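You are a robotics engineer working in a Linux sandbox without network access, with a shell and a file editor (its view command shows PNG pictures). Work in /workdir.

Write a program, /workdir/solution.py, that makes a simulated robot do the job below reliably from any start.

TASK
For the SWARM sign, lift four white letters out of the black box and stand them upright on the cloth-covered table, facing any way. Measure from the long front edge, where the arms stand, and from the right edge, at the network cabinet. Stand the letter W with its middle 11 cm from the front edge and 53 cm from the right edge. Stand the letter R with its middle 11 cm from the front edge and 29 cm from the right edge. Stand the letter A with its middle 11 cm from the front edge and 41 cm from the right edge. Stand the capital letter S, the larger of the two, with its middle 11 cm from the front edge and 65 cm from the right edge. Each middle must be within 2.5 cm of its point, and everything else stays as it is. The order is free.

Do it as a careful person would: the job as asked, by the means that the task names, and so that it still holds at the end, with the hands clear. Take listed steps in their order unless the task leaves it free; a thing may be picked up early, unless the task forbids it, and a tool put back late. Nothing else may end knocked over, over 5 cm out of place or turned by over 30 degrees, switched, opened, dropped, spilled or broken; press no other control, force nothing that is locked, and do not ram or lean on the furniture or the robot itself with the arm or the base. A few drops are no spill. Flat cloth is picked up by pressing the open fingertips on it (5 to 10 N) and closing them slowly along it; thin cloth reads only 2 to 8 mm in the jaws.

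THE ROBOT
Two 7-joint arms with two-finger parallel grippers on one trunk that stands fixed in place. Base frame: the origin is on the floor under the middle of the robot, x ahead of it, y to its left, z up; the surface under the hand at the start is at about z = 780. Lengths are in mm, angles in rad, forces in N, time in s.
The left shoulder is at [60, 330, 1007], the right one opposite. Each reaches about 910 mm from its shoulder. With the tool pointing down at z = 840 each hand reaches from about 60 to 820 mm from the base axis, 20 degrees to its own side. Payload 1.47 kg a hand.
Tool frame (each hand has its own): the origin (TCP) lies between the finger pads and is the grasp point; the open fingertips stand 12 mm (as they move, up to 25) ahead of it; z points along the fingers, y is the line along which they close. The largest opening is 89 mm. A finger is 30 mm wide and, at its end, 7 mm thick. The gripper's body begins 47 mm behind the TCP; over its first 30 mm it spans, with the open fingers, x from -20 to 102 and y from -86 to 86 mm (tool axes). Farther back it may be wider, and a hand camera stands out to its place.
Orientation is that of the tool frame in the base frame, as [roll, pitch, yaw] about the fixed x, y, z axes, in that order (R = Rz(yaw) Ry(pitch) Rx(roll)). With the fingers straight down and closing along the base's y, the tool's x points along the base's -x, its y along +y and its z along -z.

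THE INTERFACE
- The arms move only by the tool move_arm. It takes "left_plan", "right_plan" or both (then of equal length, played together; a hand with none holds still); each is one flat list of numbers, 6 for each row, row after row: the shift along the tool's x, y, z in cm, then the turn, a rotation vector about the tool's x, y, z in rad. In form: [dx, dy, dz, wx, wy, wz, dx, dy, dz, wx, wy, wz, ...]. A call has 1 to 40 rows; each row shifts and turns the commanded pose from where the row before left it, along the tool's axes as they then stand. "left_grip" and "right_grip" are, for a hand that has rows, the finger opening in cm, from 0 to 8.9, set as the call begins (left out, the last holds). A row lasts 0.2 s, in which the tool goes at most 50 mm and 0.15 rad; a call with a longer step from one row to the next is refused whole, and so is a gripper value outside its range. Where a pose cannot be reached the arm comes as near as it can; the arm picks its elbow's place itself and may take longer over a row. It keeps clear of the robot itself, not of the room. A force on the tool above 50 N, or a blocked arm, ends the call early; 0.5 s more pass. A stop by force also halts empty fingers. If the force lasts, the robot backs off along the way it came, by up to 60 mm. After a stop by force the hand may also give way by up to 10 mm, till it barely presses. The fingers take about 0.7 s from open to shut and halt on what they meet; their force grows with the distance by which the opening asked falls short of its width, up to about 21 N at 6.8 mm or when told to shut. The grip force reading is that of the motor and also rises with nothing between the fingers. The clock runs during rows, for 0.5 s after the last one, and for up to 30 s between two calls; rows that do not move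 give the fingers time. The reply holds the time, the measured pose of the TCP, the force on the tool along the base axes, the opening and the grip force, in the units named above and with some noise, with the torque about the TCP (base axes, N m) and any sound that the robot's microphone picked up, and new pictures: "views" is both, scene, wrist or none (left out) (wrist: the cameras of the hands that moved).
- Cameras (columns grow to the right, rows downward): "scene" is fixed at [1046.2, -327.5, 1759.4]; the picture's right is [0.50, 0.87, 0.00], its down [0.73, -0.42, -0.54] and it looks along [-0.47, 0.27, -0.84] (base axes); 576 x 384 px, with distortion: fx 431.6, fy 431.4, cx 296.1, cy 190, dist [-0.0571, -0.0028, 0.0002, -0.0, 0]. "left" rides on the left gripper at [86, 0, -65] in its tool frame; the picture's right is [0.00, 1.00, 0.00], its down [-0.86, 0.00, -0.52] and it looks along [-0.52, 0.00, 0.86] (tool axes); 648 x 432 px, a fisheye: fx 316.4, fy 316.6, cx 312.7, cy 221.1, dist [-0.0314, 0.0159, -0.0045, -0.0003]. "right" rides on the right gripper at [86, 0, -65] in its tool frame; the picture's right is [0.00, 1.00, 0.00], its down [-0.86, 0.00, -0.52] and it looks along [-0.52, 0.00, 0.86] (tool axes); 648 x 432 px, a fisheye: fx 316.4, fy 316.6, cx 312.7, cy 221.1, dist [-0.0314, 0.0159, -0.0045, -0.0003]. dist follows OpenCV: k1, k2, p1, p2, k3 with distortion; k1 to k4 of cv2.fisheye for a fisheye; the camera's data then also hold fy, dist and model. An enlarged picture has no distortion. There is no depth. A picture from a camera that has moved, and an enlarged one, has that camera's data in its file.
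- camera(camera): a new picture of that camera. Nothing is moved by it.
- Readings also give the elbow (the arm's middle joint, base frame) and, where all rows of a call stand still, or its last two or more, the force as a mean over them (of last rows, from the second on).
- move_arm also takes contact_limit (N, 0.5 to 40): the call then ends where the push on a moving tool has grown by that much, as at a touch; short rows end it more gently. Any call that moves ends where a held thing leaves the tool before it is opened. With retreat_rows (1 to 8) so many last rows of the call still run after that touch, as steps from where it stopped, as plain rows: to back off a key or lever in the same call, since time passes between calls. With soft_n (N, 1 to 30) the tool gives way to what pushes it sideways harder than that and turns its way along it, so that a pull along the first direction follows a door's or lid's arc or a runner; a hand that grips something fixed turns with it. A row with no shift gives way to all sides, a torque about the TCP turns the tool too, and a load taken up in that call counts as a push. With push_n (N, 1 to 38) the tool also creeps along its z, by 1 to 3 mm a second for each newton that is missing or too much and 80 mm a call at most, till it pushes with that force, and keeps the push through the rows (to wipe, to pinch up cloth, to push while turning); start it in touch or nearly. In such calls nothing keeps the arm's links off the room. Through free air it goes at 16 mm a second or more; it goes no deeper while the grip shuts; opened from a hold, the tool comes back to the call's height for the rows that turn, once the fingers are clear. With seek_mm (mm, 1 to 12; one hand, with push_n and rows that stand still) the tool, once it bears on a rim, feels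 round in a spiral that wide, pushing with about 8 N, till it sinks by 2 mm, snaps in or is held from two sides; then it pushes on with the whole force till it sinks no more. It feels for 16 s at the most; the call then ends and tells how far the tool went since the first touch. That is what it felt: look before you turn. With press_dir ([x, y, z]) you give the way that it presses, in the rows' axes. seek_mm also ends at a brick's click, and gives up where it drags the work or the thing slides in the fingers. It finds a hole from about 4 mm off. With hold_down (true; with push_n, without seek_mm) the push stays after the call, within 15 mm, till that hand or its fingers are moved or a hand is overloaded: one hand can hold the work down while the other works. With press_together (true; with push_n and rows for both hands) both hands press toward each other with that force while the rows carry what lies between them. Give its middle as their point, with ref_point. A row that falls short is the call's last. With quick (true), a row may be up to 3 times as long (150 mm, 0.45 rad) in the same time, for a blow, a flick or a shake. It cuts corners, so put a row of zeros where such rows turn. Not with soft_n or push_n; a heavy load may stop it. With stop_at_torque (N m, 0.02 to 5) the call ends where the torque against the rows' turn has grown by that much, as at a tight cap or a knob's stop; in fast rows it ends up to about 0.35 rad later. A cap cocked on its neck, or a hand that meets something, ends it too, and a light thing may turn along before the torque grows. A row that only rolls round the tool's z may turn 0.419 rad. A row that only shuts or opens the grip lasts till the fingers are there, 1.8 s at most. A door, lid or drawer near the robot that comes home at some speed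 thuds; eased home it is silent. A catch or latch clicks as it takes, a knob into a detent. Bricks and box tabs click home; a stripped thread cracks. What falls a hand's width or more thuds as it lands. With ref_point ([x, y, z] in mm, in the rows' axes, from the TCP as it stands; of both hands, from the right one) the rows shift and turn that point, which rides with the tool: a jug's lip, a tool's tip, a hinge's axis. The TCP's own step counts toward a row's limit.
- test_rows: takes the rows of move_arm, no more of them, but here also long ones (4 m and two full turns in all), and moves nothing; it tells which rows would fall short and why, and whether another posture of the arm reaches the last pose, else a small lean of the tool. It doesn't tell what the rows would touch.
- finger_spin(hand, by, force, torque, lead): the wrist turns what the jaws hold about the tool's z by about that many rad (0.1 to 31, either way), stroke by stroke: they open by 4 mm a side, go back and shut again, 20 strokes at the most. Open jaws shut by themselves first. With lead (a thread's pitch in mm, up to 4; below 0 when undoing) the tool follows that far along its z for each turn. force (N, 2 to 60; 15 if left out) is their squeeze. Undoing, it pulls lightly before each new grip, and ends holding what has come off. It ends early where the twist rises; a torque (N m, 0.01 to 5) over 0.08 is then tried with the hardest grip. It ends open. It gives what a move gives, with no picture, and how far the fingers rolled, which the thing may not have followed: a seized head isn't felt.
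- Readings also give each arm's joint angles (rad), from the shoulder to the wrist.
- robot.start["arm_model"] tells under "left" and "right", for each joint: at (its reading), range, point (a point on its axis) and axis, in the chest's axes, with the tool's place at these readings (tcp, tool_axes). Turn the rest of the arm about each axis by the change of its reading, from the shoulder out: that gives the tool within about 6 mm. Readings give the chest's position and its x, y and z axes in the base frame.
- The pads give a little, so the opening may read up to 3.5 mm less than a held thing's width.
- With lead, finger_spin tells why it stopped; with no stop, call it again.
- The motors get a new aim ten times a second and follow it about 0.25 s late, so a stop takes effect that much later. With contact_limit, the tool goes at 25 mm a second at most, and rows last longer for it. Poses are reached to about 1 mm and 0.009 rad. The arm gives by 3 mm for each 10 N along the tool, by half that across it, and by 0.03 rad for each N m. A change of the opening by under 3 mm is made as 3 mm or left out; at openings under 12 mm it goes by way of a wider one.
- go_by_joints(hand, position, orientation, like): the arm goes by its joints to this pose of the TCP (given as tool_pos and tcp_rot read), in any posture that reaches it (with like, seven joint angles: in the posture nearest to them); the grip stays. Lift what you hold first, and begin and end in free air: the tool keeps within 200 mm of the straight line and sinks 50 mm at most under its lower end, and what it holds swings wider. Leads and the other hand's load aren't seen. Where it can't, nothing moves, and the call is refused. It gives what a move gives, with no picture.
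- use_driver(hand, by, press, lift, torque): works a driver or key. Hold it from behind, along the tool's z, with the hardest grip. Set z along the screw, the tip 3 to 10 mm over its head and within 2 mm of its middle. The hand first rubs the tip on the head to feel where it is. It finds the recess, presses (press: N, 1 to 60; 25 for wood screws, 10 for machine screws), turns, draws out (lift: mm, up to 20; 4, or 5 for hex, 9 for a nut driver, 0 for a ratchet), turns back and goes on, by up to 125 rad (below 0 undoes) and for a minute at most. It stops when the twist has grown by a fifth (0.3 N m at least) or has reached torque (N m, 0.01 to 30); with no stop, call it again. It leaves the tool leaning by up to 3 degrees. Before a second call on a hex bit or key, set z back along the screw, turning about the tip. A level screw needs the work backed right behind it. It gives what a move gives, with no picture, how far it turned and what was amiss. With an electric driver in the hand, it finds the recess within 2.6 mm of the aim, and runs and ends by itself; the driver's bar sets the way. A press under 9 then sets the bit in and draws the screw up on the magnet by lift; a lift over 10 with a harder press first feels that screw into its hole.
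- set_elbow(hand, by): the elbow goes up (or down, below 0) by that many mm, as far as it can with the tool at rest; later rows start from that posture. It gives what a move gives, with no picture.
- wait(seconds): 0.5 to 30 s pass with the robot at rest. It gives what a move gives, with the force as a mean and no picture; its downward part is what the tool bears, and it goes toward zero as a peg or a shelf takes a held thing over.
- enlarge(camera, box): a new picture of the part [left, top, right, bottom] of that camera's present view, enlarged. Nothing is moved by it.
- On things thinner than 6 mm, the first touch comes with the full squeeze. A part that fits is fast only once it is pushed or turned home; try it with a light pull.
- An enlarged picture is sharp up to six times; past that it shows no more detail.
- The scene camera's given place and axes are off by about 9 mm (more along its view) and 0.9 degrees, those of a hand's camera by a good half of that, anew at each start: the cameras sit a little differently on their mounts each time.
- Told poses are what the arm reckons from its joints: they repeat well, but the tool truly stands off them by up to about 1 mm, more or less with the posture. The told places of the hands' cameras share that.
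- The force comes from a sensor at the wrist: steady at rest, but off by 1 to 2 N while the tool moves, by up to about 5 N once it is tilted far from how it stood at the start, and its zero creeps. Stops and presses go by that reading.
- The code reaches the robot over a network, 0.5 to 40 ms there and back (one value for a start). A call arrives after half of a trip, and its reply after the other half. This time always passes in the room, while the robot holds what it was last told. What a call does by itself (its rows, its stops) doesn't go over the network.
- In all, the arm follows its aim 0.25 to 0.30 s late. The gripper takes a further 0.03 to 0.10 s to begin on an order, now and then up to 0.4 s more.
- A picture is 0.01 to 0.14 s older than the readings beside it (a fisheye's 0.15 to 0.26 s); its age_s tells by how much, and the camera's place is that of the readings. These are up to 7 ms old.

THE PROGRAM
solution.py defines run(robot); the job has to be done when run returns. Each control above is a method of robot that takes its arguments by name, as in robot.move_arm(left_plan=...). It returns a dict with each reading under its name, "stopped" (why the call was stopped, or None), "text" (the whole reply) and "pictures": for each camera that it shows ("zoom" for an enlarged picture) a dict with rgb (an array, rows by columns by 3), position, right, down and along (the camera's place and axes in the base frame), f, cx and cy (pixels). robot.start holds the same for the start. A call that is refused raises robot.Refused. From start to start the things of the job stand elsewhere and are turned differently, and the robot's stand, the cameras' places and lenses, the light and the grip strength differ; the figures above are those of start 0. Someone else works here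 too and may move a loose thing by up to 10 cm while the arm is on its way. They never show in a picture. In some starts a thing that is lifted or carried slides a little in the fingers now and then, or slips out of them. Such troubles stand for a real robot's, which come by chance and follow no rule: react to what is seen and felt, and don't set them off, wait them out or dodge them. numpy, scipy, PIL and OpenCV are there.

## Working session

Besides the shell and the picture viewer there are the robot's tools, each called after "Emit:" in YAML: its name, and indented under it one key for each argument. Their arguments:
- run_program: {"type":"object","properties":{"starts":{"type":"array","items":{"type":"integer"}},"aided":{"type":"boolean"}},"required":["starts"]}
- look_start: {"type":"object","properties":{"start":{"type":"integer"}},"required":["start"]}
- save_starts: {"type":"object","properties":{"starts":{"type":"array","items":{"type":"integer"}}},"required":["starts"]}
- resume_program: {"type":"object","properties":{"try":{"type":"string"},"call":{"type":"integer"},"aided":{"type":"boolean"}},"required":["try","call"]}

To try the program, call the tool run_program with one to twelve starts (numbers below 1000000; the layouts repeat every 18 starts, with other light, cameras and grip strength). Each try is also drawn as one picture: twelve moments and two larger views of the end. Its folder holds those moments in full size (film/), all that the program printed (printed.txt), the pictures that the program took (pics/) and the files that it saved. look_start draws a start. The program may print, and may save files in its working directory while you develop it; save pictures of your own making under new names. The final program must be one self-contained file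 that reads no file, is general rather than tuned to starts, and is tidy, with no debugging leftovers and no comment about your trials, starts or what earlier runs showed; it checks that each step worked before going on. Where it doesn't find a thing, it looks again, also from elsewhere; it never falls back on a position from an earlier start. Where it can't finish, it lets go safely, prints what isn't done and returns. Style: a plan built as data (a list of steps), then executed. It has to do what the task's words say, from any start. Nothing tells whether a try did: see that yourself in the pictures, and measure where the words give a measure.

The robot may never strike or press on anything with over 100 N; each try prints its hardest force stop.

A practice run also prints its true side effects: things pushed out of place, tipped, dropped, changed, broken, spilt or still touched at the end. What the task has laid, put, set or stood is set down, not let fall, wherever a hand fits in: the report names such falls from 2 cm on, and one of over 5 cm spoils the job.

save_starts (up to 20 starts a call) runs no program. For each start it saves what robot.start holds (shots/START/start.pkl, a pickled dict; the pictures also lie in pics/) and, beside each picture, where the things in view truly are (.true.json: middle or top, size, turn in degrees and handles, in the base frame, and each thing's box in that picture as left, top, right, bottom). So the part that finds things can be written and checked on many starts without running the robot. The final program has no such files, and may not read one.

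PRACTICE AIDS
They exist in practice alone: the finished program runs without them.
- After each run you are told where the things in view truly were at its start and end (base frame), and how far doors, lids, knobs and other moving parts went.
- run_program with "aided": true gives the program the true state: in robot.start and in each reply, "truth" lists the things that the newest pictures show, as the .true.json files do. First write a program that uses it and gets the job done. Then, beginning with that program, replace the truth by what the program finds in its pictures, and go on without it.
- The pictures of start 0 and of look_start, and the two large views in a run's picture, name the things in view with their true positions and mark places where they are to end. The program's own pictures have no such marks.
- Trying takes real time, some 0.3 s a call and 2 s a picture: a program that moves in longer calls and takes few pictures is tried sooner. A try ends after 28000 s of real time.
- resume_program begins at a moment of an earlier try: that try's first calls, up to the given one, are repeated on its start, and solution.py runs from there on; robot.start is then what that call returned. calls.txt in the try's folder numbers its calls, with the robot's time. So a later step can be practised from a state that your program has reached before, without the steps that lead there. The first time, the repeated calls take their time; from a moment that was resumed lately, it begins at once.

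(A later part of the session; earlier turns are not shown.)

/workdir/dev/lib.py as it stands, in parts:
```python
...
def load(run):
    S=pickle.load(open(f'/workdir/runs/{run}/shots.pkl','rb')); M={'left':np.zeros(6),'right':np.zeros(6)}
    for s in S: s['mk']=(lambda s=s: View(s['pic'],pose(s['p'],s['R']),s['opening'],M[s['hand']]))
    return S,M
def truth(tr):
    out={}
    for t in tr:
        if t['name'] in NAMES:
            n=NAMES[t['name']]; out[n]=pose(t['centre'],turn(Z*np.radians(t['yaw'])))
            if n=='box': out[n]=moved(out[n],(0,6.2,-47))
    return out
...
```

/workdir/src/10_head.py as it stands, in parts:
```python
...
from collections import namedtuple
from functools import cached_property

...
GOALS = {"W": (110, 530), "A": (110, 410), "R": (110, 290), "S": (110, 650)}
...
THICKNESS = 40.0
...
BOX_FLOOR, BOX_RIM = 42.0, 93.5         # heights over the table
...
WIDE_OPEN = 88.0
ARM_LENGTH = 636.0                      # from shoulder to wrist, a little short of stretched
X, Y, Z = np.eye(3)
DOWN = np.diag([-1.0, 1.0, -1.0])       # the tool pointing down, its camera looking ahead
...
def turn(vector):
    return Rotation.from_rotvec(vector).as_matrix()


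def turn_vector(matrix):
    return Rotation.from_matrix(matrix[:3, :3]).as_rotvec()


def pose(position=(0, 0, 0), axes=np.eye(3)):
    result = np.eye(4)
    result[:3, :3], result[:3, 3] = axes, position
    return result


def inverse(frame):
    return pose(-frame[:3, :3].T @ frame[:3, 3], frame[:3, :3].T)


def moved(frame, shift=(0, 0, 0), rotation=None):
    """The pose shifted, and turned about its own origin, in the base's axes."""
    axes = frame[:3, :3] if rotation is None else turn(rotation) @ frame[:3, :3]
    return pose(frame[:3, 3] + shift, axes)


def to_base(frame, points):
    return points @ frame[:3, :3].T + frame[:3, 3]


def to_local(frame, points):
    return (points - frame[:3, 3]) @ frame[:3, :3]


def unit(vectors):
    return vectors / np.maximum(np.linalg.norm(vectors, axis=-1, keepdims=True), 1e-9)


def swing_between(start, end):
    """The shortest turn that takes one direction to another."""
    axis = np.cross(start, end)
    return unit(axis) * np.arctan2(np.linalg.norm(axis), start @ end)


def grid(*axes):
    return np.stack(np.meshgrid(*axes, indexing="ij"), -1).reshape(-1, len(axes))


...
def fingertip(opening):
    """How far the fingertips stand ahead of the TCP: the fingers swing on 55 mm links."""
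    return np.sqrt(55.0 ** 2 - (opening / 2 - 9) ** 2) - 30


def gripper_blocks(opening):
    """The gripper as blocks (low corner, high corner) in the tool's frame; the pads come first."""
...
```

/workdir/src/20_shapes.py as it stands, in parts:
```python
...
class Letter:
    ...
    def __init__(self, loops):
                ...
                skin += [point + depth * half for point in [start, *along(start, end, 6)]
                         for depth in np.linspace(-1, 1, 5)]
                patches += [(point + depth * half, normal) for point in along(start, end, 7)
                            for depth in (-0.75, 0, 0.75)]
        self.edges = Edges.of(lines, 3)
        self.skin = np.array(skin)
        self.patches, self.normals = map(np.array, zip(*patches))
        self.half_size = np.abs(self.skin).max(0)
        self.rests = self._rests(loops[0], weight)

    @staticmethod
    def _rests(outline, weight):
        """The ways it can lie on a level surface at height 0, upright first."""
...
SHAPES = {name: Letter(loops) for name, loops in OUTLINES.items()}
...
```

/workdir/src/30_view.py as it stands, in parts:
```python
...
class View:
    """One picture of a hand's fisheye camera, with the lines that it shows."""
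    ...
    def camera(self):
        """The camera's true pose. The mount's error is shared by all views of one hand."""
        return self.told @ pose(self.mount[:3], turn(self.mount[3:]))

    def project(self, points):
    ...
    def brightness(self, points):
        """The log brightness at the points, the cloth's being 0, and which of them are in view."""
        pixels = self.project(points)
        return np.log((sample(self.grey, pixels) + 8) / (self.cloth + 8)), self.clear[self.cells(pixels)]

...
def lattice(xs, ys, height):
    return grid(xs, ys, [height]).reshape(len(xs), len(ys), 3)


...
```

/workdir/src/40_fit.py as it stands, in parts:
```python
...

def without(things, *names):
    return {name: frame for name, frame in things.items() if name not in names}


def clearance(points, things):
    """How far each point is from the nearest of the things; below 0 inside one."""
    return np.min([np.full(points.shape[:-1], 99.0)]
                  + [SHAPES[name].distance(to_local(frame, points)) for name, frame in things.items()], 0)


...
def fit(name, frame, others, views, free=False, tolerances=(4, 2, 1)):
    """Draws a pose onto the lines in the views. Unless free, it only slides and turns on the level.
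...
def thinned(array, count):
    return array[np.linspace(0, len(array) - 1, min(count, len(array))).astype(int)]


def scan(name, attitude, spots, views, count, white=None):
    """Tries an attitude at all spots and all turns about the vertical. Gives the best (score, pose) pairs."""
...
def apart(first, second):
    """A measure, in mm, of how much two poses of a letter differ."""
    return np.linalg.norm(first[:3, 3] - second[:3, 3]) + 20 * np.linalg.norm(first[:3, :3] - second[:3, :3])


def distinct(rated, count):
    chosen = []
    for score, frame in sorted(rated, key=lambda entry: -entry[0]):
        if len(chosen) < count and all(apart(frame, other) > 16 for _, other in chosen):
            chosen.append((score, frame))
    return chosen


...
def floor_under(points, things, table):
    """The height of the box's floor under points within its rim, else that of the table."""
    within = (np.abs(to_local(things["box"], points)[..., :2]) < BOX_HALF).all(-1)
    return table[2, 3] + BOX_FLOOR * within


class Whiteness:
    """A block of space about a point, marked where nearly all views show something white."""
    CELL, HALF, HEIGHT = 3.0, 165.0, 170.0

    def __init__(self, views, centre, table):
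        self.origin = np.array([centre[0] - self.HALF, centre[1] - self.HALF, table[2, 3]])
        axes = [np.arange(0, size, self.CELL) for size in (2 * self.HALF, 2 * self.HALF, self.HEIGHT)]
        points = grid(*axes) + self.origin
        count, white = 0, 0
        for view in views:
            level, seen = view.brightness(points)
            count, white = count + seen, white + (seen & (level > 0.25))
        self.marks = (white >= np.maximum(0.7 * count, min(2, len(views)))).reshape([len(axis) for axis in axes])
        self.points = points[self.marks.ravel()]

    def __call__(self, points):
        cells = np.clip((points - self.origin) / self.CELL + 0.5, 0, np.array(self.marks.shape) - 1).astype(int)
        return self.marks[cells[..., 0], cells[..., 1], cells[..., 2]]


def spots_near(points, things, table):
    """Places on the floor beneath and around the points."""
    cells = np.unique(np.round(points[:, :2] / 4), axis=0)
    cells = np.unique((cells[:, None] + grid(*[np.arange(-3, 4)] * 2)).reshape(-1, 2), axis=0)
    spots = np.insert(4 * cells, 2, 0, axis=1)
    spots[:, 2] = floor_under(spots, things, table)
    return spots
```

```bash
cd /workdir; python - <<'E'
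import pickle
s=pickle.load(open('shots/4/start.pkl','rb'))
print([k for k in s])
print(s['arm_model']['left'])
for k in range(18):
    s=pickle.load(open(f'shots/{k}/start.pkl','rb')); print(s['chest position'],s['left_tool_pos'],s['right_tool_pos'],end=';')
E
ls runs/005_start0; grep -i -h -E "left the tool|slip" runs/00*/calls.txt runs/00*/printed.txt | head -5; head -c 700 runs/005_start0/calls.txt
```

```text
['stopped', 'text', 'time_s', 'left_tool_pos', 'left_tcp_rot', 'left_wrist_force', 'left_moment', 'left_gripper_width', 'left_grip_force', 'left_joint angles', 'left_elbow', 'right_tool_pos', 'right_tcp_rot', 'right_wrist_force', 'right_moment', 'right_gripper_width', 'right_grip_force', 'right_joint angles', 'right_elbow', 'chest position', 'chest axes', 'pictures', 'arm_model']
{'at': [0.69953, -0.15882, 0.00367, 1.83766, 0.00052, 1.46293, -2.43892], 'range': [[-3.05433, 3.05433], [-2.02458, 2.05949], [-3.05433, 3.05433], [-0.05236, 3.15905], [-3.05433, 3.05433], [-1.65806, 3.10669], [-3.05433, 3.05433]], 'point': [[60.0, 330.0, 0.0], [60.0, 330.0, 0.0], [24.5, 359.8, 289.3], [64.1, 326.3, 297.6], [330.2, 100.7, 337.7], [330.2, 100.7, 337.7], [388.2, 51.6, 240.7]], 'axis': [[0.0, 0.0, -1.0], [0.6438, 0.7652, 0.0], [0.121, -0.1018, -0.9874], [0.6466, 0.7628, 0.0006], [-0.7584, 0.6428, 0.1079], [0.6465, 0.7629, 0.0], [0.0001, -0.0001, 1.0]], 'slides': [False, False, False, False, False, False, False], 'tcp': [388.1, 51.6, 90.9], 'tool_axes': [[-1.0, 0.0003, 0.0001], [0.0003, 1.0, 0.0001], [-0.0001, 0.0001, -1.0]]}
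[0.0, -0.2, 1007.1] [436.5, 153.5, 1064.1] [356.6, -160.5, 1093.5];[-0.1, -0.1, 1007.2] [448.2, 116.0, 1037.0] [449.5, -274.6, 1036.8];[-0.1, -0.3, 1006.9] [374.3, 114.0, 1068.9] [413.9, -206.9, 1044.2];[-0.1, -0.1, 1007.1] [391.7, 246.2, 1097.7] [439.7, -144.1, 1051.6];[0.1, 0.2, 1007.0] [388.3, 51.5, 1097.9] [395.4, -240.7, 1095.1];[-0.1, 0.0, 1007.1] [462.9, 264.8, 1008.4] [449.6, -110.3, 992.0];[-0.3, -0.1, 1007.2] [447.6, 335.0, 1014.2] [385.4, -70.7, 1058.0];[-0.1, -0.1, 1007.0] [422.3, 189.2, 1008.9] [434.3, -158.9, 1022.7];[-0.0, 0.0, 1007.0] [445.7, 125.3, 1028.6] [435.1, -260.1, 1063.7];[0.0, -0.1, 1006.8] [375.7, 110.7, 1063.9] [383.7, -258.5, 1083.3];[-0.2, -0.2, 1007.0] [360.2, 290.9, 1097.7] [453.2, -94.9, 1028.2];[-0.1, 0.0, 1007.0] [385.2, 257.0, 1059.3] [458.6, -64.7, 1001.0];[0.1, 0.0, 1007.1] [430.9, 169.6, 1040.0] [373.5, -116.8, 1075.9];[0.1, 0.1, 1007.0] [387.1, 58.6, 1074.0] [433.3, -274.5, 994.3];[-0.0, -0.1, 1007.0] [446.8, 118.4, 1010.9] [442.2, -232.7, 1081.9];[0.0, 0.1, 1007.1] [371.9, 275.2, 1098.1] [442.7, -137.6, 1048.3];[-0.0, 0.1, 1006.9] [371.4, 124.3, 1077.0] [431.8, -269.4, 1098.0];[-0.1, -0.0, 1006.8] [483.9, 227.1, 999.8] [444.0, -130.2, 1059.5];calls.txt
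film
film.png
log.pkl
pics
printed.txt
solution.py
go 12.8 left [694.  136.  952.9] err [-1.1 -1.1 -2.1] 0.006 stopped in row 4 (left hand): the held thing left the tool; the commanded pose is now the measured one [-0.4, -0.1, -0.5] 0.0 18.7 [3.012, -0.89, -2.281, 0.998, -0.628, 1.489, -0.993] 618 
stopped in row 4 (left hand): the held thing left the tool; the commanded pose is now the measured one
go 128.1 left [601.   63.  952.9] err [-0.7 -0.5 -0.9] 0.008 stopped in row 4 (left hand): the held thing left the tool; the commanded pose is now the measured one [0.2, -0.4, -0.2] 0.0 22.2 [0.422, 0.463, 0.047, 1.464, -0.019, 1.21, -1.147] 561 
stopped in row 4 (left hand): the held thing left the tool; the commanded pose is now the measured one
1 2.8 s move_arm
2 6.4 s move_arm
3 9.6 s move_arm
4 11.1 s move_arm
5 12.5 s move_arm
6 15.9 s move_arm
7 17.4 s move_arm
8 20.5 s move_arm
9 21.5 s move_arm
10 22.9 s move_arm
11 28.6 s move_arm
12 30.9 s move_arm
13 32.5 s move_arm
14 33.3 s move_arm
15 34.4 s move_arm
16 35.2 s move_arm
17 37.2 s move_arm
18 38.2 s move_arm
19 39.2 s move_arm
20 40.0 s move_arm
21 43.0 s move_arm
22 44.7 s move_arm
23 46.1 s move_arm
24 51.3 s move_arm
25 52.9 s move_arm
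26 56.0 s move_arm
27 56.9 s move_arm
28 58.1 s move_arm
29 61.1 s move_arm
30 63.5 s move_arm
31 65.0 s move_arm
32 65.8 s move_arm
33 68.2 s move_arm
34 69.4 s move_arm
35 70.9 s move_arm
36 71.9 s move_arm
37 72.7 s move_arm
38 74.0 s
```

```bash
cd /workdir; python - <<'E'
s=open('src/40_fit.py').read()
a=s.index('class Whiteness:')
s=s[:a]+'''class Whiteness:
    """A block of space about a point, marked where nearly all views show something white."""
    CELL, HALF, HEIGHT = 3.0, 165.0, 170.0

    def __init__(self, views, centre, table):
        self.views = views
        self.origin = np.array([centre[0] - self.HALF, centre[1] - self.HALF, table[2, 3]])
        axes = [np.arange(0, size, self.CELL) for size in (2 * self.HALF, 2 * self.HALF, self.HEIGHT)]
        points = grid(*axes) + self.origin
        count, white = 0, 0
        for view in views:
            level, seen = view.brightness(points)
            count, white = count + seen, white + (seen & (level > WHITE))
        self.marks = (white >= np.maximum(0.7 * count, 2)).reshape([len(axis) for axis in axes])
        self.points = points[self.marks.ravel() & (to_local(table, points) > (0, 0, 25)).all(1)]

    def __call__(self, points):
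        cells = np.clip((points - self.origin) / self.CELL + 0.5, 0, np.array(self.marks.shape) - 1).astype(int)
        return self.marks[cells[..., 0], cells[..., 1], cells[..., 2]]

    def beside(self, things):
        """The white points that the letters among the things don't account for."""
        votes = 0
        for view in self.views:
            loose = np.uint8(view.grey > np.exp(WHITE) * (view.cloth + 8) - 8)
            for name, frame in without(things, "box").items():
                outline = view.project(to_base(frame, SHAPES[name].skin))
                cv2.fillConvexPoly(loose, cv2.convexHull(outline.round().astype(np.int32)), 0)
            votes = votes + ndimage.binary_erosion(loose, iterations=3)[view.cells(view.project(self.points))]
        return self.points[votes >= max(2, 0.5 * len(self.views))]


def guesses(name, attitudes, heights, spots, views, white):
    """Poses of the letter that are worth a closer look."""
    spots = (spots[:, None] + np.outer(heights, Z)).reshape(-1, 3)
    rated = [entry for attitude in attitudes for entry in scan(name, attitude, spots, views, 4, white)]
    return [frame for _, frame in distinct(rated, 4 + len(attitudes) // 2)]


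def overlaps(name, frame, things):
    return clearance(to_base(frame, SHAPES[name].skin), things).min() < -4


def settled(name, frame, others, views, table):
    """The best fit from a first guess: resting on the floor if that suits the views, else leaning."""
    frame, score = fit(name, frame, others, views, free=True, tolerances=(6, 3, 2, 1))
    rest = max(SHAPES[name].rests, key=lambda rest: rest[2, :3] @ frame[2, :3])
    level = moved(frame, 0, swing_between(frame[:3, :3] @ rest[2, :3], Z))
    level[2, 3] = floor_under(frame[:3, 3], others, table) + rest[2, 3]
    if apart(level, frame) < 8:
        level, level_score = fit(name, level, others, views, tolerances=(2, 1))
        if level_score > score - 0.06:
            return level, max(level_score, score)
    return frame, score


def find_letters(names, hints, known, views, centre, table):
    """Looks for the named letters about the centre: first where the hints put them, then upright,
    then lying, then leaning. Gives the poses of those that it finds."""
    white = Whiteness(views, centre, table)
    rounds = [None, (lambda shape: shape.rests[:1], [0]), (lambda shape: shape.rests[1:], [0]),
              (lambda shape: shape.slants, [0, 15, 30, 45, 60])]
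    pool, found, sure = [], {}, {}
    for search in rounds:
        missing = [name for name in names if name not in sure]
        tries = [(name, hints[name]) for name in missing if name in hints]
        if search:
            points = white.beside({**known, **sure})
            if not missing or len(points) < 30:
                break
            spots = np.unique(np.round(points[:, :2] / 4)[:, None] + grid(*[(-3, 0, 3)] * 2), axis=0).reshape(-1, 2)
            spots = np.insert(4 * np.unique(spots, axis=0), 2, 0, axis=1)
            spots[:, 2] = floor_under(spots, known, table)
            tries = [(name, frame) for name in missing
                     for frame in guesses(name, search[0](SHAPES[name]), search[1], spots, views, white)]
        pool += [(name, *settled(name, frame, {**known, **sure}, views, table)) for name, frame in tries]
        found = {}
        for name, frame, score in sorted(pool, key=lambda entry: -entry[2]):
            if name not in found and score > 0.45 and not overlaps(name, frame, {**known, **found}):
                found[name] = frame
        fits = {name: settled(name, frame, without({**known, **found}, name), views, table)
                for name, frame in found.items()}
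        found = {name: frame for name, (frame, score) in fits.items() if score > LIKELY}
        sure = {name: frame for name, (frame, score) in fits.items() if score > SURE}
        DBG.append({n: round(v[1], 2) for n, v in fits.items()})
    return found


'''
s=s.replace('''def without(things''','''WHITE = 0.25                    # how much brighter than the cloth the top of a letter is at least (log)
LIKELY, SURE = 0.58, 0.68       # shares of a thing's edges that have to show


def without(things''',1)
open('src/40_fit.py','w').write(s)
s=open('src/20_shapes.py').read()
s=s.replace('''        self.rests = self._rests(loops[0], weight)
''','''        self.rests = self._rests(loops[0], weight)
        ups = unit(np.array([up for up in grid(*[(-1, -0.4, 0, 0.4, 1)] * 3) if np.abs(up).max() == 1]))
        self.slants = [pose(-Z * (self.skin @ up).min(), turn(swing_between(up, Z + 1e-6))) for up in ups]
''')
open('src/20_shapes.py','w').write(s)
s=open('src/10_head.py').read()
s=s.replace("ARM_LENGTH = 636.0 ","CAMERA = np.array([86.0, 0, -65])       # where a hand's camera sits in the tool's frame\nARM_LENGTH = 638.0 ")
open('src/10_head.py','w').write(s)
E
cat > src/50_hand.py <<'E'
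# --------------------------------------------------------------------------------- the arms

class Trouble(Exception):
    """A step did not go as it was meant to."""


def attitude(yaw, tilt):
    """The tool's axes: pointing down, turned about the vertical, then tilted about its own x and y."""
    return turn(yaw * Z) @ DOWN @ turn(tilt)


class Hand:
    """One arm with its gripper and its camera."""
    WRIST = (76.0, 247.0)       # the wrist lies so far beside and behind the TCP

    def __init__(self, robot, name):
        self.robot, self.name, self.side = robot, name, 1 if name == "left" else -1
        self.shoulder = np.add(robot.start["chest position"], robot.start["arm_model"][name]["point"][0])
        self.mount = np.zeros(6)
        self.read(robot.start)
        self.aim = self.tool

    def read(self, reply):
        self.tool = pose(reply[f"{self.name}_tool_pos"],
                         Rotation.from_euler("xyz", reply[f"{self.name}_tcp_rot"]).as_matrix())
        self.opening = reply[f"{self.name}_gripper_width"]
        return reply

    def posture(self, tool):
        """The tool's tilt, the wrist's bearing from the shoulder, and about what the last joint reads."""
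        tilt = -swing_between(Z, -tool[2, :3])
        level = tool[:3, :3] @ turn(-tilt) @ DOWN
        wrist = tool[:3, 3] - self.WRIST[1] * tool[:3, 2] - self.shoulder
        bearing = np.arctan2(wrist[1], wrist[0])
        return tilt, bearing, self.side * (np.arctan2(level[1, 0], level[0, 0]) - bearing) % (2 * np.pi) - np.pi

    def stretch(self, tool):
        """How far the wrist is from the shoulder."""
        x, y, z = to_local(tool, self.shoulder)
        return np.hypot(np.hypot(x, y) - self.WRIST[0], z + self.WRIST[1])

    def reaches(self, tool):
        return 240 < self.stretch(tool) <= ARM_LENGTH and abs(self.posture(tool)[2]) < 2.75

    def eased(self, tool, pivot=None):
        """The pose, slanted outward about the pivot (or the TCP) as far as it takes to come within reach."""
        pivot = tool[:3, 3] if pivot is None else pivot
        axis = unit(np.cross(pivot - self.shoulder, Z))
        for angle in np.arange(0, 0.9, 0.02):
            slanted = pose(pivot, turn(angle * axis)) @ moved(tool, -pivot)
            if self.stretch(slanted) <= ARM_LENGTH - 4:
                break
        return slanted

    def path(self, start, end, step):
        """Poses along a straight line. The tool turns the way round that keeps the last joint in its range."""
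        (tilt, yaw), (last_tilt, last_yaw) = ((tilt, bearing + self.side * (roll + np.pi))
                                              for tilt, bearing, roll in map(self.posture, (start, end)))
        if apart(pose(axes=start[:3, :3]), pose(axes=end[:3, :3])) < 8:
            last_yaw = yaw + (last_yaw - yaw + np.pi) % (2 * np.pi) - np.pi
        shift, angle = end[:3, 3] - start[:3, 3], np.linalg.norm(last_tilt - tilt) + abs(last_yaw - yaw)
        count = int(max(np.linalg.norm(shift) / step, angle / 0.14)) + 1
        return [pose(start[:3, 3] + share * shift, attitude(yaw + share * (last_yaw - yaw), tilt + share * (last_tilt - tilt)))
                for share in np.arange(1, count + 1) / count]

    @staticmethod
    def rows(poses):
        steps = [inverse(before) @ after for before, after in zip(poses, poses[1:])]
        return [float(value) for step in steps for value in (*step[:3, 3] / 10, *turn_vector(step))]

    def can_follow(self, targets):
        """Asks the robot whether the arm, as it now stands, could pass through these poses."""
        poses = [self.aim]
        for target in targets:
            poses += self.path(poses[-1], target, 50)
        reply = self.robot.test_rows(**{f"{self.name}_plan": self.rows(list(thinned(np.array(poses), 41)))})
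        return "fall short" not in reply["text"]

    def run_rows(self, target, step, opening=None, **options):
        """Goes straight to the pose. Gives the reason if the robot stopped on the way."""
        poses = [self.aim] + self.path(self.aim, target, step)
        if opening is not None:
            options[f"{self.name}_grip"] = opening / 10
        for first in range(0, len(poses) - 1, 40):
            rows = {f"{self.name}_plan": self.rows(poses[first:first + 41])}
            stopped = self.read(self.robot.move_arm(**rows, **options))["stopped"]
            if stopped:
                break
        self.aim = target if not stopped and apart(self.tool, target) < 5 else self.tool
        return stopped

    def go(self, target, step=40, opening=None):
        """Goes through free air."""
        stopped = self.run_rows(target, step, opening)
        if stopped or apart(self.tool, target) > 12:
            raise Trouble(f"the {self.name} hand did not get there: {stopped or 'it fell short'}")

    def creep(self, target, limit, step=3):
        """Goes slowly, till the push has grown by the limit. Tells whether it touched something."""
        stopped = self.run_rows(target, step, contact_limit=limit)
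        if "left the tool" in (stopped or "") or not stopped and apart(self.tool, target) > 5:
            raise Trouble(f"the {self.name} hand did not get there: {stopped or 'it fell short'}")
        return bool(stopped)

    def swing(self, target):
        """Goes by its joints, high over the table, and ends with the elbow up."""
        _, bearing, roll = self.posture(target)
        like = [-self.side * bearing, 0.3, 0, 1.6, 0, 1.2, roll]
        try:
            self.read(self.robot.go_by_joints(
                hand=self.name, position=target[:3, 3].tolist(), like=[float(angle) for angle in like],
                orientation=Rotation.from_matrix(target[:3, :3]).as_euler("xyz").tolist()))
        except self.robot.Refused as refusal:
            raise Trouble(f"the {self.name} hand can't go there: {refusal}") from refusal
        if apart(self.tool, target) > 5:
            self.aim = self.tool
            raise Trouble(f"the {self.name} hand was held up")
        self.aim = target

    def grip(self, opening):
        self.run_rows(self.aim, 1, opening)

    def look(self):
        reply = self.read(self.robot.move_arm(**{f"{self.name}_plan": [0.0] * 6}, views="wrist"))
        return View(reply["pictures"][self.name], self.tool, self.opening, self.mount)

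    def viewpoints(self, centre, turned):
        """Four poses from which the camera looks down on the centre from all round."""
        bearing = np.arctan2(*(centre - self.shoulder)[1::-1])
        for roll, lean in ((-2.45, 0.05), (-0.9, 0.2), (0.65, 0.25), (2.2, 0.1)):
            axes = attitude(bearing + self.side * (roll + turned + np.pi), lean * Y)
            yield self.eased(pose(centre - axes @ (CAMERA + 260 * turn(-0.42 * Y) @ Z), axes), centre)


E
cat > src/60_plan.py <<'E'
# ------------------------------------------------------------------------- planning one move

Grip = namedtuple("Grip", "tool width opening depth room cost")
Move = namedtuple("Move", "name hand grip route target")    # route: the tool's poses from grip to release
PINCH = 6.5         # how deep the fingertips take a letter that has no room beside it
SLIDE = 25.0        # how far a carried letter may have slid down in the fingers


@lru_cache(maxsize=None)
def gripper_points(opening):
    """Points all over the gripper's surface, closest together on the fingers."""
    points = []
    for low, high in gripper_blocks(opening):
        step = 5 if high[2] > -25 else 13
        block = grid(*(np.linspace(a, b, int((b - a) / step) + 2) for a, b in zip(low, high)))
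        points.append(block[((block == low) | (block == high)).any(1)])
    return np.vstack(points)


class Planner:
    """Works out, from where things are, how a hand can take a letter and where it can put it."""

    def __init__(self, hands, table, things, avoid):
        self.hands, self.table, self.things, self.avoid = hands, table, things, avoid
        self.top = max([table[2, 3] + BOX_RIM] + [to_base(frame, SHAPES[name].skin)[:, 2].max()
                                                  for name, frame in without(things, "box").items()])

    def room(self, points, name):
        """How near the points come to the table and to the things other than the named one."""
        low = points[points[:, 2] < self.top + 20]
        return min(clearance(low, without(self.things, name)).min(initial=20), points[:, 2].min() - self.table[2, 3])

    def hand_room(self, tool, opening, name):
        return self.room(to_base(tool, gripper_points(round(opening))), name)

    def letter_room(self, frame, name):
        """The room beside a letter; what it rests on doesn't count."""
        skin = to_base(frame, SHAPES[name].skin)
        return self.room(skin[skin[:, 2] > skin[:, 2].min() + 8], name)

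    def grip(self, name, frame, axes, offset, depth):
        """The grip with the tool in this attitude, or None where the pads would not hold."""
        shape = SHAPES[name]
        tool = pose(to_base(frame, shape.balance) + offset * axes[:, 0], axes)
        skin = to_local(tool, to_base(frame, shape.skin))
        tip = skin[np.abs(skin[:, 0]) < 15, 2].min() + depth
        across = np.arange(-46.0, 46)
        pad = lattice(np.arange(-14.0, 15, 2), tip - np.arange(1, depth, 2), 0)[:, :, None, [0, 2, 1]]
        solid = shape.distance(to_base(inverse(frame) @ tool, pad + np.outer(across, Y))) < 0
        if not solid.any():
            return None
        low, high = np.flatnonzero(solid.any((0, 1)))[[0, -1]]
        first, second = solid[..., low:low + 2].any(2), solid[..., high - 1:high + 1].any(2)
        area = 4 * min((one & ndimage.binary_dilation(other, iterations=3)).sum() for one, other in ((first, second), (second, first)))
        across_faces = abs(axes[:, 1] @ frame[:3, 1]) > 0.9
        width, middle = (THICKNESS, 0) if across_faces else (high - low + 1.0, (across[low] + across[high]) / 2)
        if area < 70 or width < 15 or width > WIDE_OPEN - 6:
            return None
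        tool = tool @ pose((0, middle, tip - fingertip(width)))
        options = []
        for opening in np.minimum(width + np.array([14, 9, 6, 4]), WIDE_OPEN):
            points = to_base(tool, gripper_points(round(opening)))
            swept = points[points[:, 2] < self.top + 5] - np.outer((0, 12, 24), axes[:, 2])[:, None]
            own = clearance(swept, {name: frame}).min(initial=9)
            options.append((min(own, self.room(points, name), self.hand_room(tool, width, name) + 1), opening))
            if options[-1][0] >= own:
                break
        room, opening = max(options)
        cost = 3 * np.arccos(min(1, -axes[2, 2])) + 0.05 * abs(offset) - 0.08 * depth - 0.7 * min(room, 5) - 3 * across_faces
        return Grip(tool, width, opening, depth, room, cost - min(area, 300) / 150)

    def grips(self, name, frame, depths, leans, offsets, least_room):
        """The grips that fit and are in reach, as (hand, grip), the best first."""
        found = []
        for closing in (*frame[:3, :3].T, *-frame[:3, :3].T):
            ahead = unit(closing * closing[2] - Z)
            for lean in leans if abs(closing[2]) < 0.8 else ():
                axes = turn(lean * closing) @ np.column_stack([np.cross(closing, ahead), closing, ahead])
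                if not any(hand.reaches(pose(frame[:3, 3] - 0 * Z, axes)) for hand in self.hands):
                    continue
                for offset, depth in itertools.product(offsets, depths):
                    grip = self.grip(name, frame, axes, offset, depth)
                    if grip and grip.room >= least_room:
                        found += [(hand, grip) for hand in self.hands if hand.reaches(grip.tool)]
        return sorted(found, key=lambda entry: entry[1].cost + self.strain(entry[0], entry[1].tool))

    @staticmethod
    def strain(hand, tool):
        return max(0, hand.stretch(tool) - 560) / 50 + max(0, abs(hand.posture(tool)[2]) - 2.2)

    def carry(self, name, frame, hand, grip, target):
        """The move that lifts the letter over everything and sets it down at the target, if there is room."""
        held = inverse(grip.tool) @ frame
        end = target @ inverse(held)
        if end[2, 2] > -0.3 or not hand.reaches(end) or self.letter_room(target, name) < 5:
            return None
        if min(self.hand_room(end, opening, name) for opening in (grip.width, grip.opening + 4)) < 5:
            return None
        route = [grip.tool]
        for tool in (grip.tool, end):
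            lowest = to_base(tool @ held, SHAPES[name].skin)[:, 2].min()
            route.append(hand.eased(moved(tool, Z * (self.top + SLIDE + 3 - lowest))))
        route += [moved(end, Z * (grip.depth + 3)), end]
        tight = min(self.letter_room(frame, name) - 1.5, 2)
        for start, stop in zip(route, route[1:]):
            for tool in hand.path(start, stop, 15):
                if (not hand.reaches(tool) or self.hand_room(tool, grip.width, name) < min(grip.room - 1, 4)
                        or self.letter_room(tool @ held, name) < tight):
                    return None
        return Move(name, hand, grip, route, target)

    def allowed(self, move):
        return move and all(apart(move.route[0], old.route[0]) + apart(move.route[-1], old.route[-1]) > 10
                            for old in self.avoid)

    def transfer(self, name, grips, targets):
        """The best move to one of the targets, which come in order of preference."""
        frame = self.things[name]
        for hand, grip in grips:
            held = inverse(grip.tool) @ frame
            for target in targets:
                move = self.carry(name, frame, hand, grip, target)
                if self.allowed(move):
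                    return move
        return None

    def firm_grips(self, name):
        frame = self.things[name]
        leans = np.arange(-0.36, 0.4, 0.12) if frame[2, 2] > 0.97 else np.arange(-1.2, 1.3, 0.15)
        return self.grips(name, frame, (34, 25, 16), leans, (0, -11, 11), 2.5)

    def shift(self, name):
        """A move that pinches a hemmed-in letter by its top and slides it to where the fingers fit beside it."""
        frame, best = self.things[name], None
        pinches = self.grips(name, frame, (PINCH, PINCH + 5), np.arange(-0.36, 0.4, 0.09), (0, -8, 8), 1.2)
        if not pinches:
            return None
        hand, pinch = pinches[0]
        tight = min(self.letter_room(frame, name) - 0.7, 2)
        closing = pinch.tool[:3, 1]
        ahead = unit(closing * closing[2] - Z)
        axes = np.column_stack([np.cross(closing, ahead), closing, ahead])
        for angle in np.arange(16) * np.pi / 8:
            way = turn(angle * Z) @ unit(closing * (1, 1, 0))
            for distance in (4, 7, 10, 14, 18, 23, 29, 36, 44, 53, 63, 75, 90):
                target, end = moved(frame, distance * way), moved(pinch.tool, distance * way)
                room = self.letter_room(target, name)
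                if room < tight or self.hand_room(end, pinch.width, name) < 1 or not hand.reaches(end):
                    break
                grip = self.grip(name, target, axes, 0, 34) or self.grip(name, target, axes, 0, 25)
                if grip and self.hand_room(end, pinch.opening, name) > 1.2:
                    worth = min(grip.room, 5) + 0.3 * min(room, 5) - 0.03 * distance - self.strain(hand, grip.tool)
                    move = Move(name, hand, pinch, [pinch.tool, moved(pinch.tool, 3 * Z), moved(end, 3 * Z), end], target)
                    if grip.room > 2.8 and self.allowed(move) and (not best or worth > best[0]):
                        best = worth, move
        return best

    def free_spots(self, name, goals):
        """Places on the table with room all round, well within one arm's reach, the nearest first."""
        spots = to_base(self.table, grid(np.arange(90.0, 420, 40), np.arange(130.0, 1000, 40), [30]))
        room = clearance(spots, {**without(self.things, name), **without(goals, name)})
        reach = np.min([np.abs(np.linalg.norm(spots - hand.shoulder, axis=1) - 480) for hand in self.hands], 0)
        cost = reach - 4 * room + 0.3 * np.linalg.norm(spots - self.things[name][:3, 3], axis=1)
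        return spots[np.argsort(cost)[:12:4]] - 30 * Z

    def next_move(self, names, goals):
        """The best move toward standing one of the letters: to its goal if that can be done, else one that prepares it."""
        grips = {name: self.firm_grips(name) for name in names}
        for name in sorted((name for name in names if grips[name]), key=lambda name: grips[name][0][1].cost):
            turns = (0, 4, 2, 6, 1, 3, 5, 7) if name in GOALS else (0,)
            move = self.transfer(name, grips[name], [moved(goals[name], 0, k * np.pi / 4 * Z) for k in turns])
            if move:
                return move
        shifts = [shift for shift in (self.shift(name) for name in names if not grips[name]) if shift]
        if shifts:
            return max(shifts, key=lambda shift: shift[0])[1]
        for name in names:
            for rest in SHAPES[name].rests:
                targets = [pose(spot, turn(k * np.pi / 4 * Z)) @ rest for spot in self.free_spots(name, goals) for k in range(8)]
                move = self.transfer(name, grips[name], targets)
                if move:
                    return move
        return None


E
sed -i 's/from functools import cached_property/from functools import cached_property, lru_cache/' src/10_head.py
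cd dev; cat > t8.py <<'E'
from lib import *
import json
class Fake: pass
for k in map(int,sys.argv[1:]):
    rb=Fake(); rb.start=pickle.load(open(f'../shots/{k}/start.pkl','rb'))
    tr=[]
    for f in glob.glob(f'../shots/{k}/pics/*.true.json'):
        d=json.load(open(f)); tr+=d if isinstance(d,list) else d['things']
    T=truth(tr); st=[t for t in tr if 'strip' in t['name']][0]['top']
    table=pose((st[0]-149,st[1]-602.5,780)); hands=[Hand(rb,n) for n in('left','right')]
    for n,d in dict(W=(4,-51,-89),A=(-29,14,1),R=(-41,72,-89),S=(12,69,-93),s=(36,11,-2)).items():
        T[n]=pose((*(T['box'][:2,3]+np.array(d[:2])-[0,6.2]),822+SHAPES[n].half_size[2]),turn(Z*np.radians(d[2])))
    goals={n:table@pose((*g,30),turn(-Z*np.pi/2)) for n,g in GOALS.items()}
    todo=list(GOALS); out=[]
    while todo:
        t0=time.time(); m=Planner(hands,table,T,[]).next_move(todo,goals)
        if not m: out.append('STUCK '+str(todo)); break
        done=np.linalg.norm(m.target[:3,3]-goals[m.name][:3,3])<1
        g=m.grip
        out.append(f"{m.name}{m.hand.name[0]} d{g.depth} o{g.opening:.0f} r{g.room:.1f} l{np.degrees(np.arccos(min(1,-g.tool[2,2]))):.0f} st{m.hand.stretch(g.tool):.0f} "+(f"y{np.degrees(turn_vector(m.target@inverse(goals[m.name]))[2]):.0f}" if done else str((m.target-T[m.name])[:2,3].round()))+f" {time.time()-t0:.0f}s")
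        T[m.name]=m.target
        if done: todo.remove(m.name)
        if len(out)>9: break
    print(k,T['box'][:2,3].round(),' | '.join(out),flush=True)
E
timeout 500 python t8.py 0 7 16
```

```text
0 [690.  71.] Wl d34 o54 r7.0 l7 st627 y0 7s | Al d16 o37 r2.6 l0 st590 y0 6s | Sl d6.5 o44 r2.0 l0 st611 [10. -1.] 7s | Sl d34 o49 r3.9 l0 st615 y0 4s | Rl d6.5 o54 r3.0 l0 st560 [ 27. -11.] 4s | Rl d34 o54 r7.0 l0 st582 y0 2s
7 [589.   0.] Wr d34 o54 r7.0 l0 st535 y90 9s | Al d16 o37 r2.6 l0 st535 y0 7s | Sl d6.5 o44 r2.0 l0 st545 [10. -1.] 11s | Sl d34 o49 r3.9 l0 st548 y0 7s | Rl d6.5 o54 r3.0 l0 st497 [ 27. -11.] 7s | Rl d34 o54 r7.0 l0 st518 y0 3s
16 [688. -50.] Wr d34 o54 r7.0 l0 st605 y0 10s | Ar d16 o37 r2.6 l0 st603 y0 9s | STUCK ['R', 'S']
```

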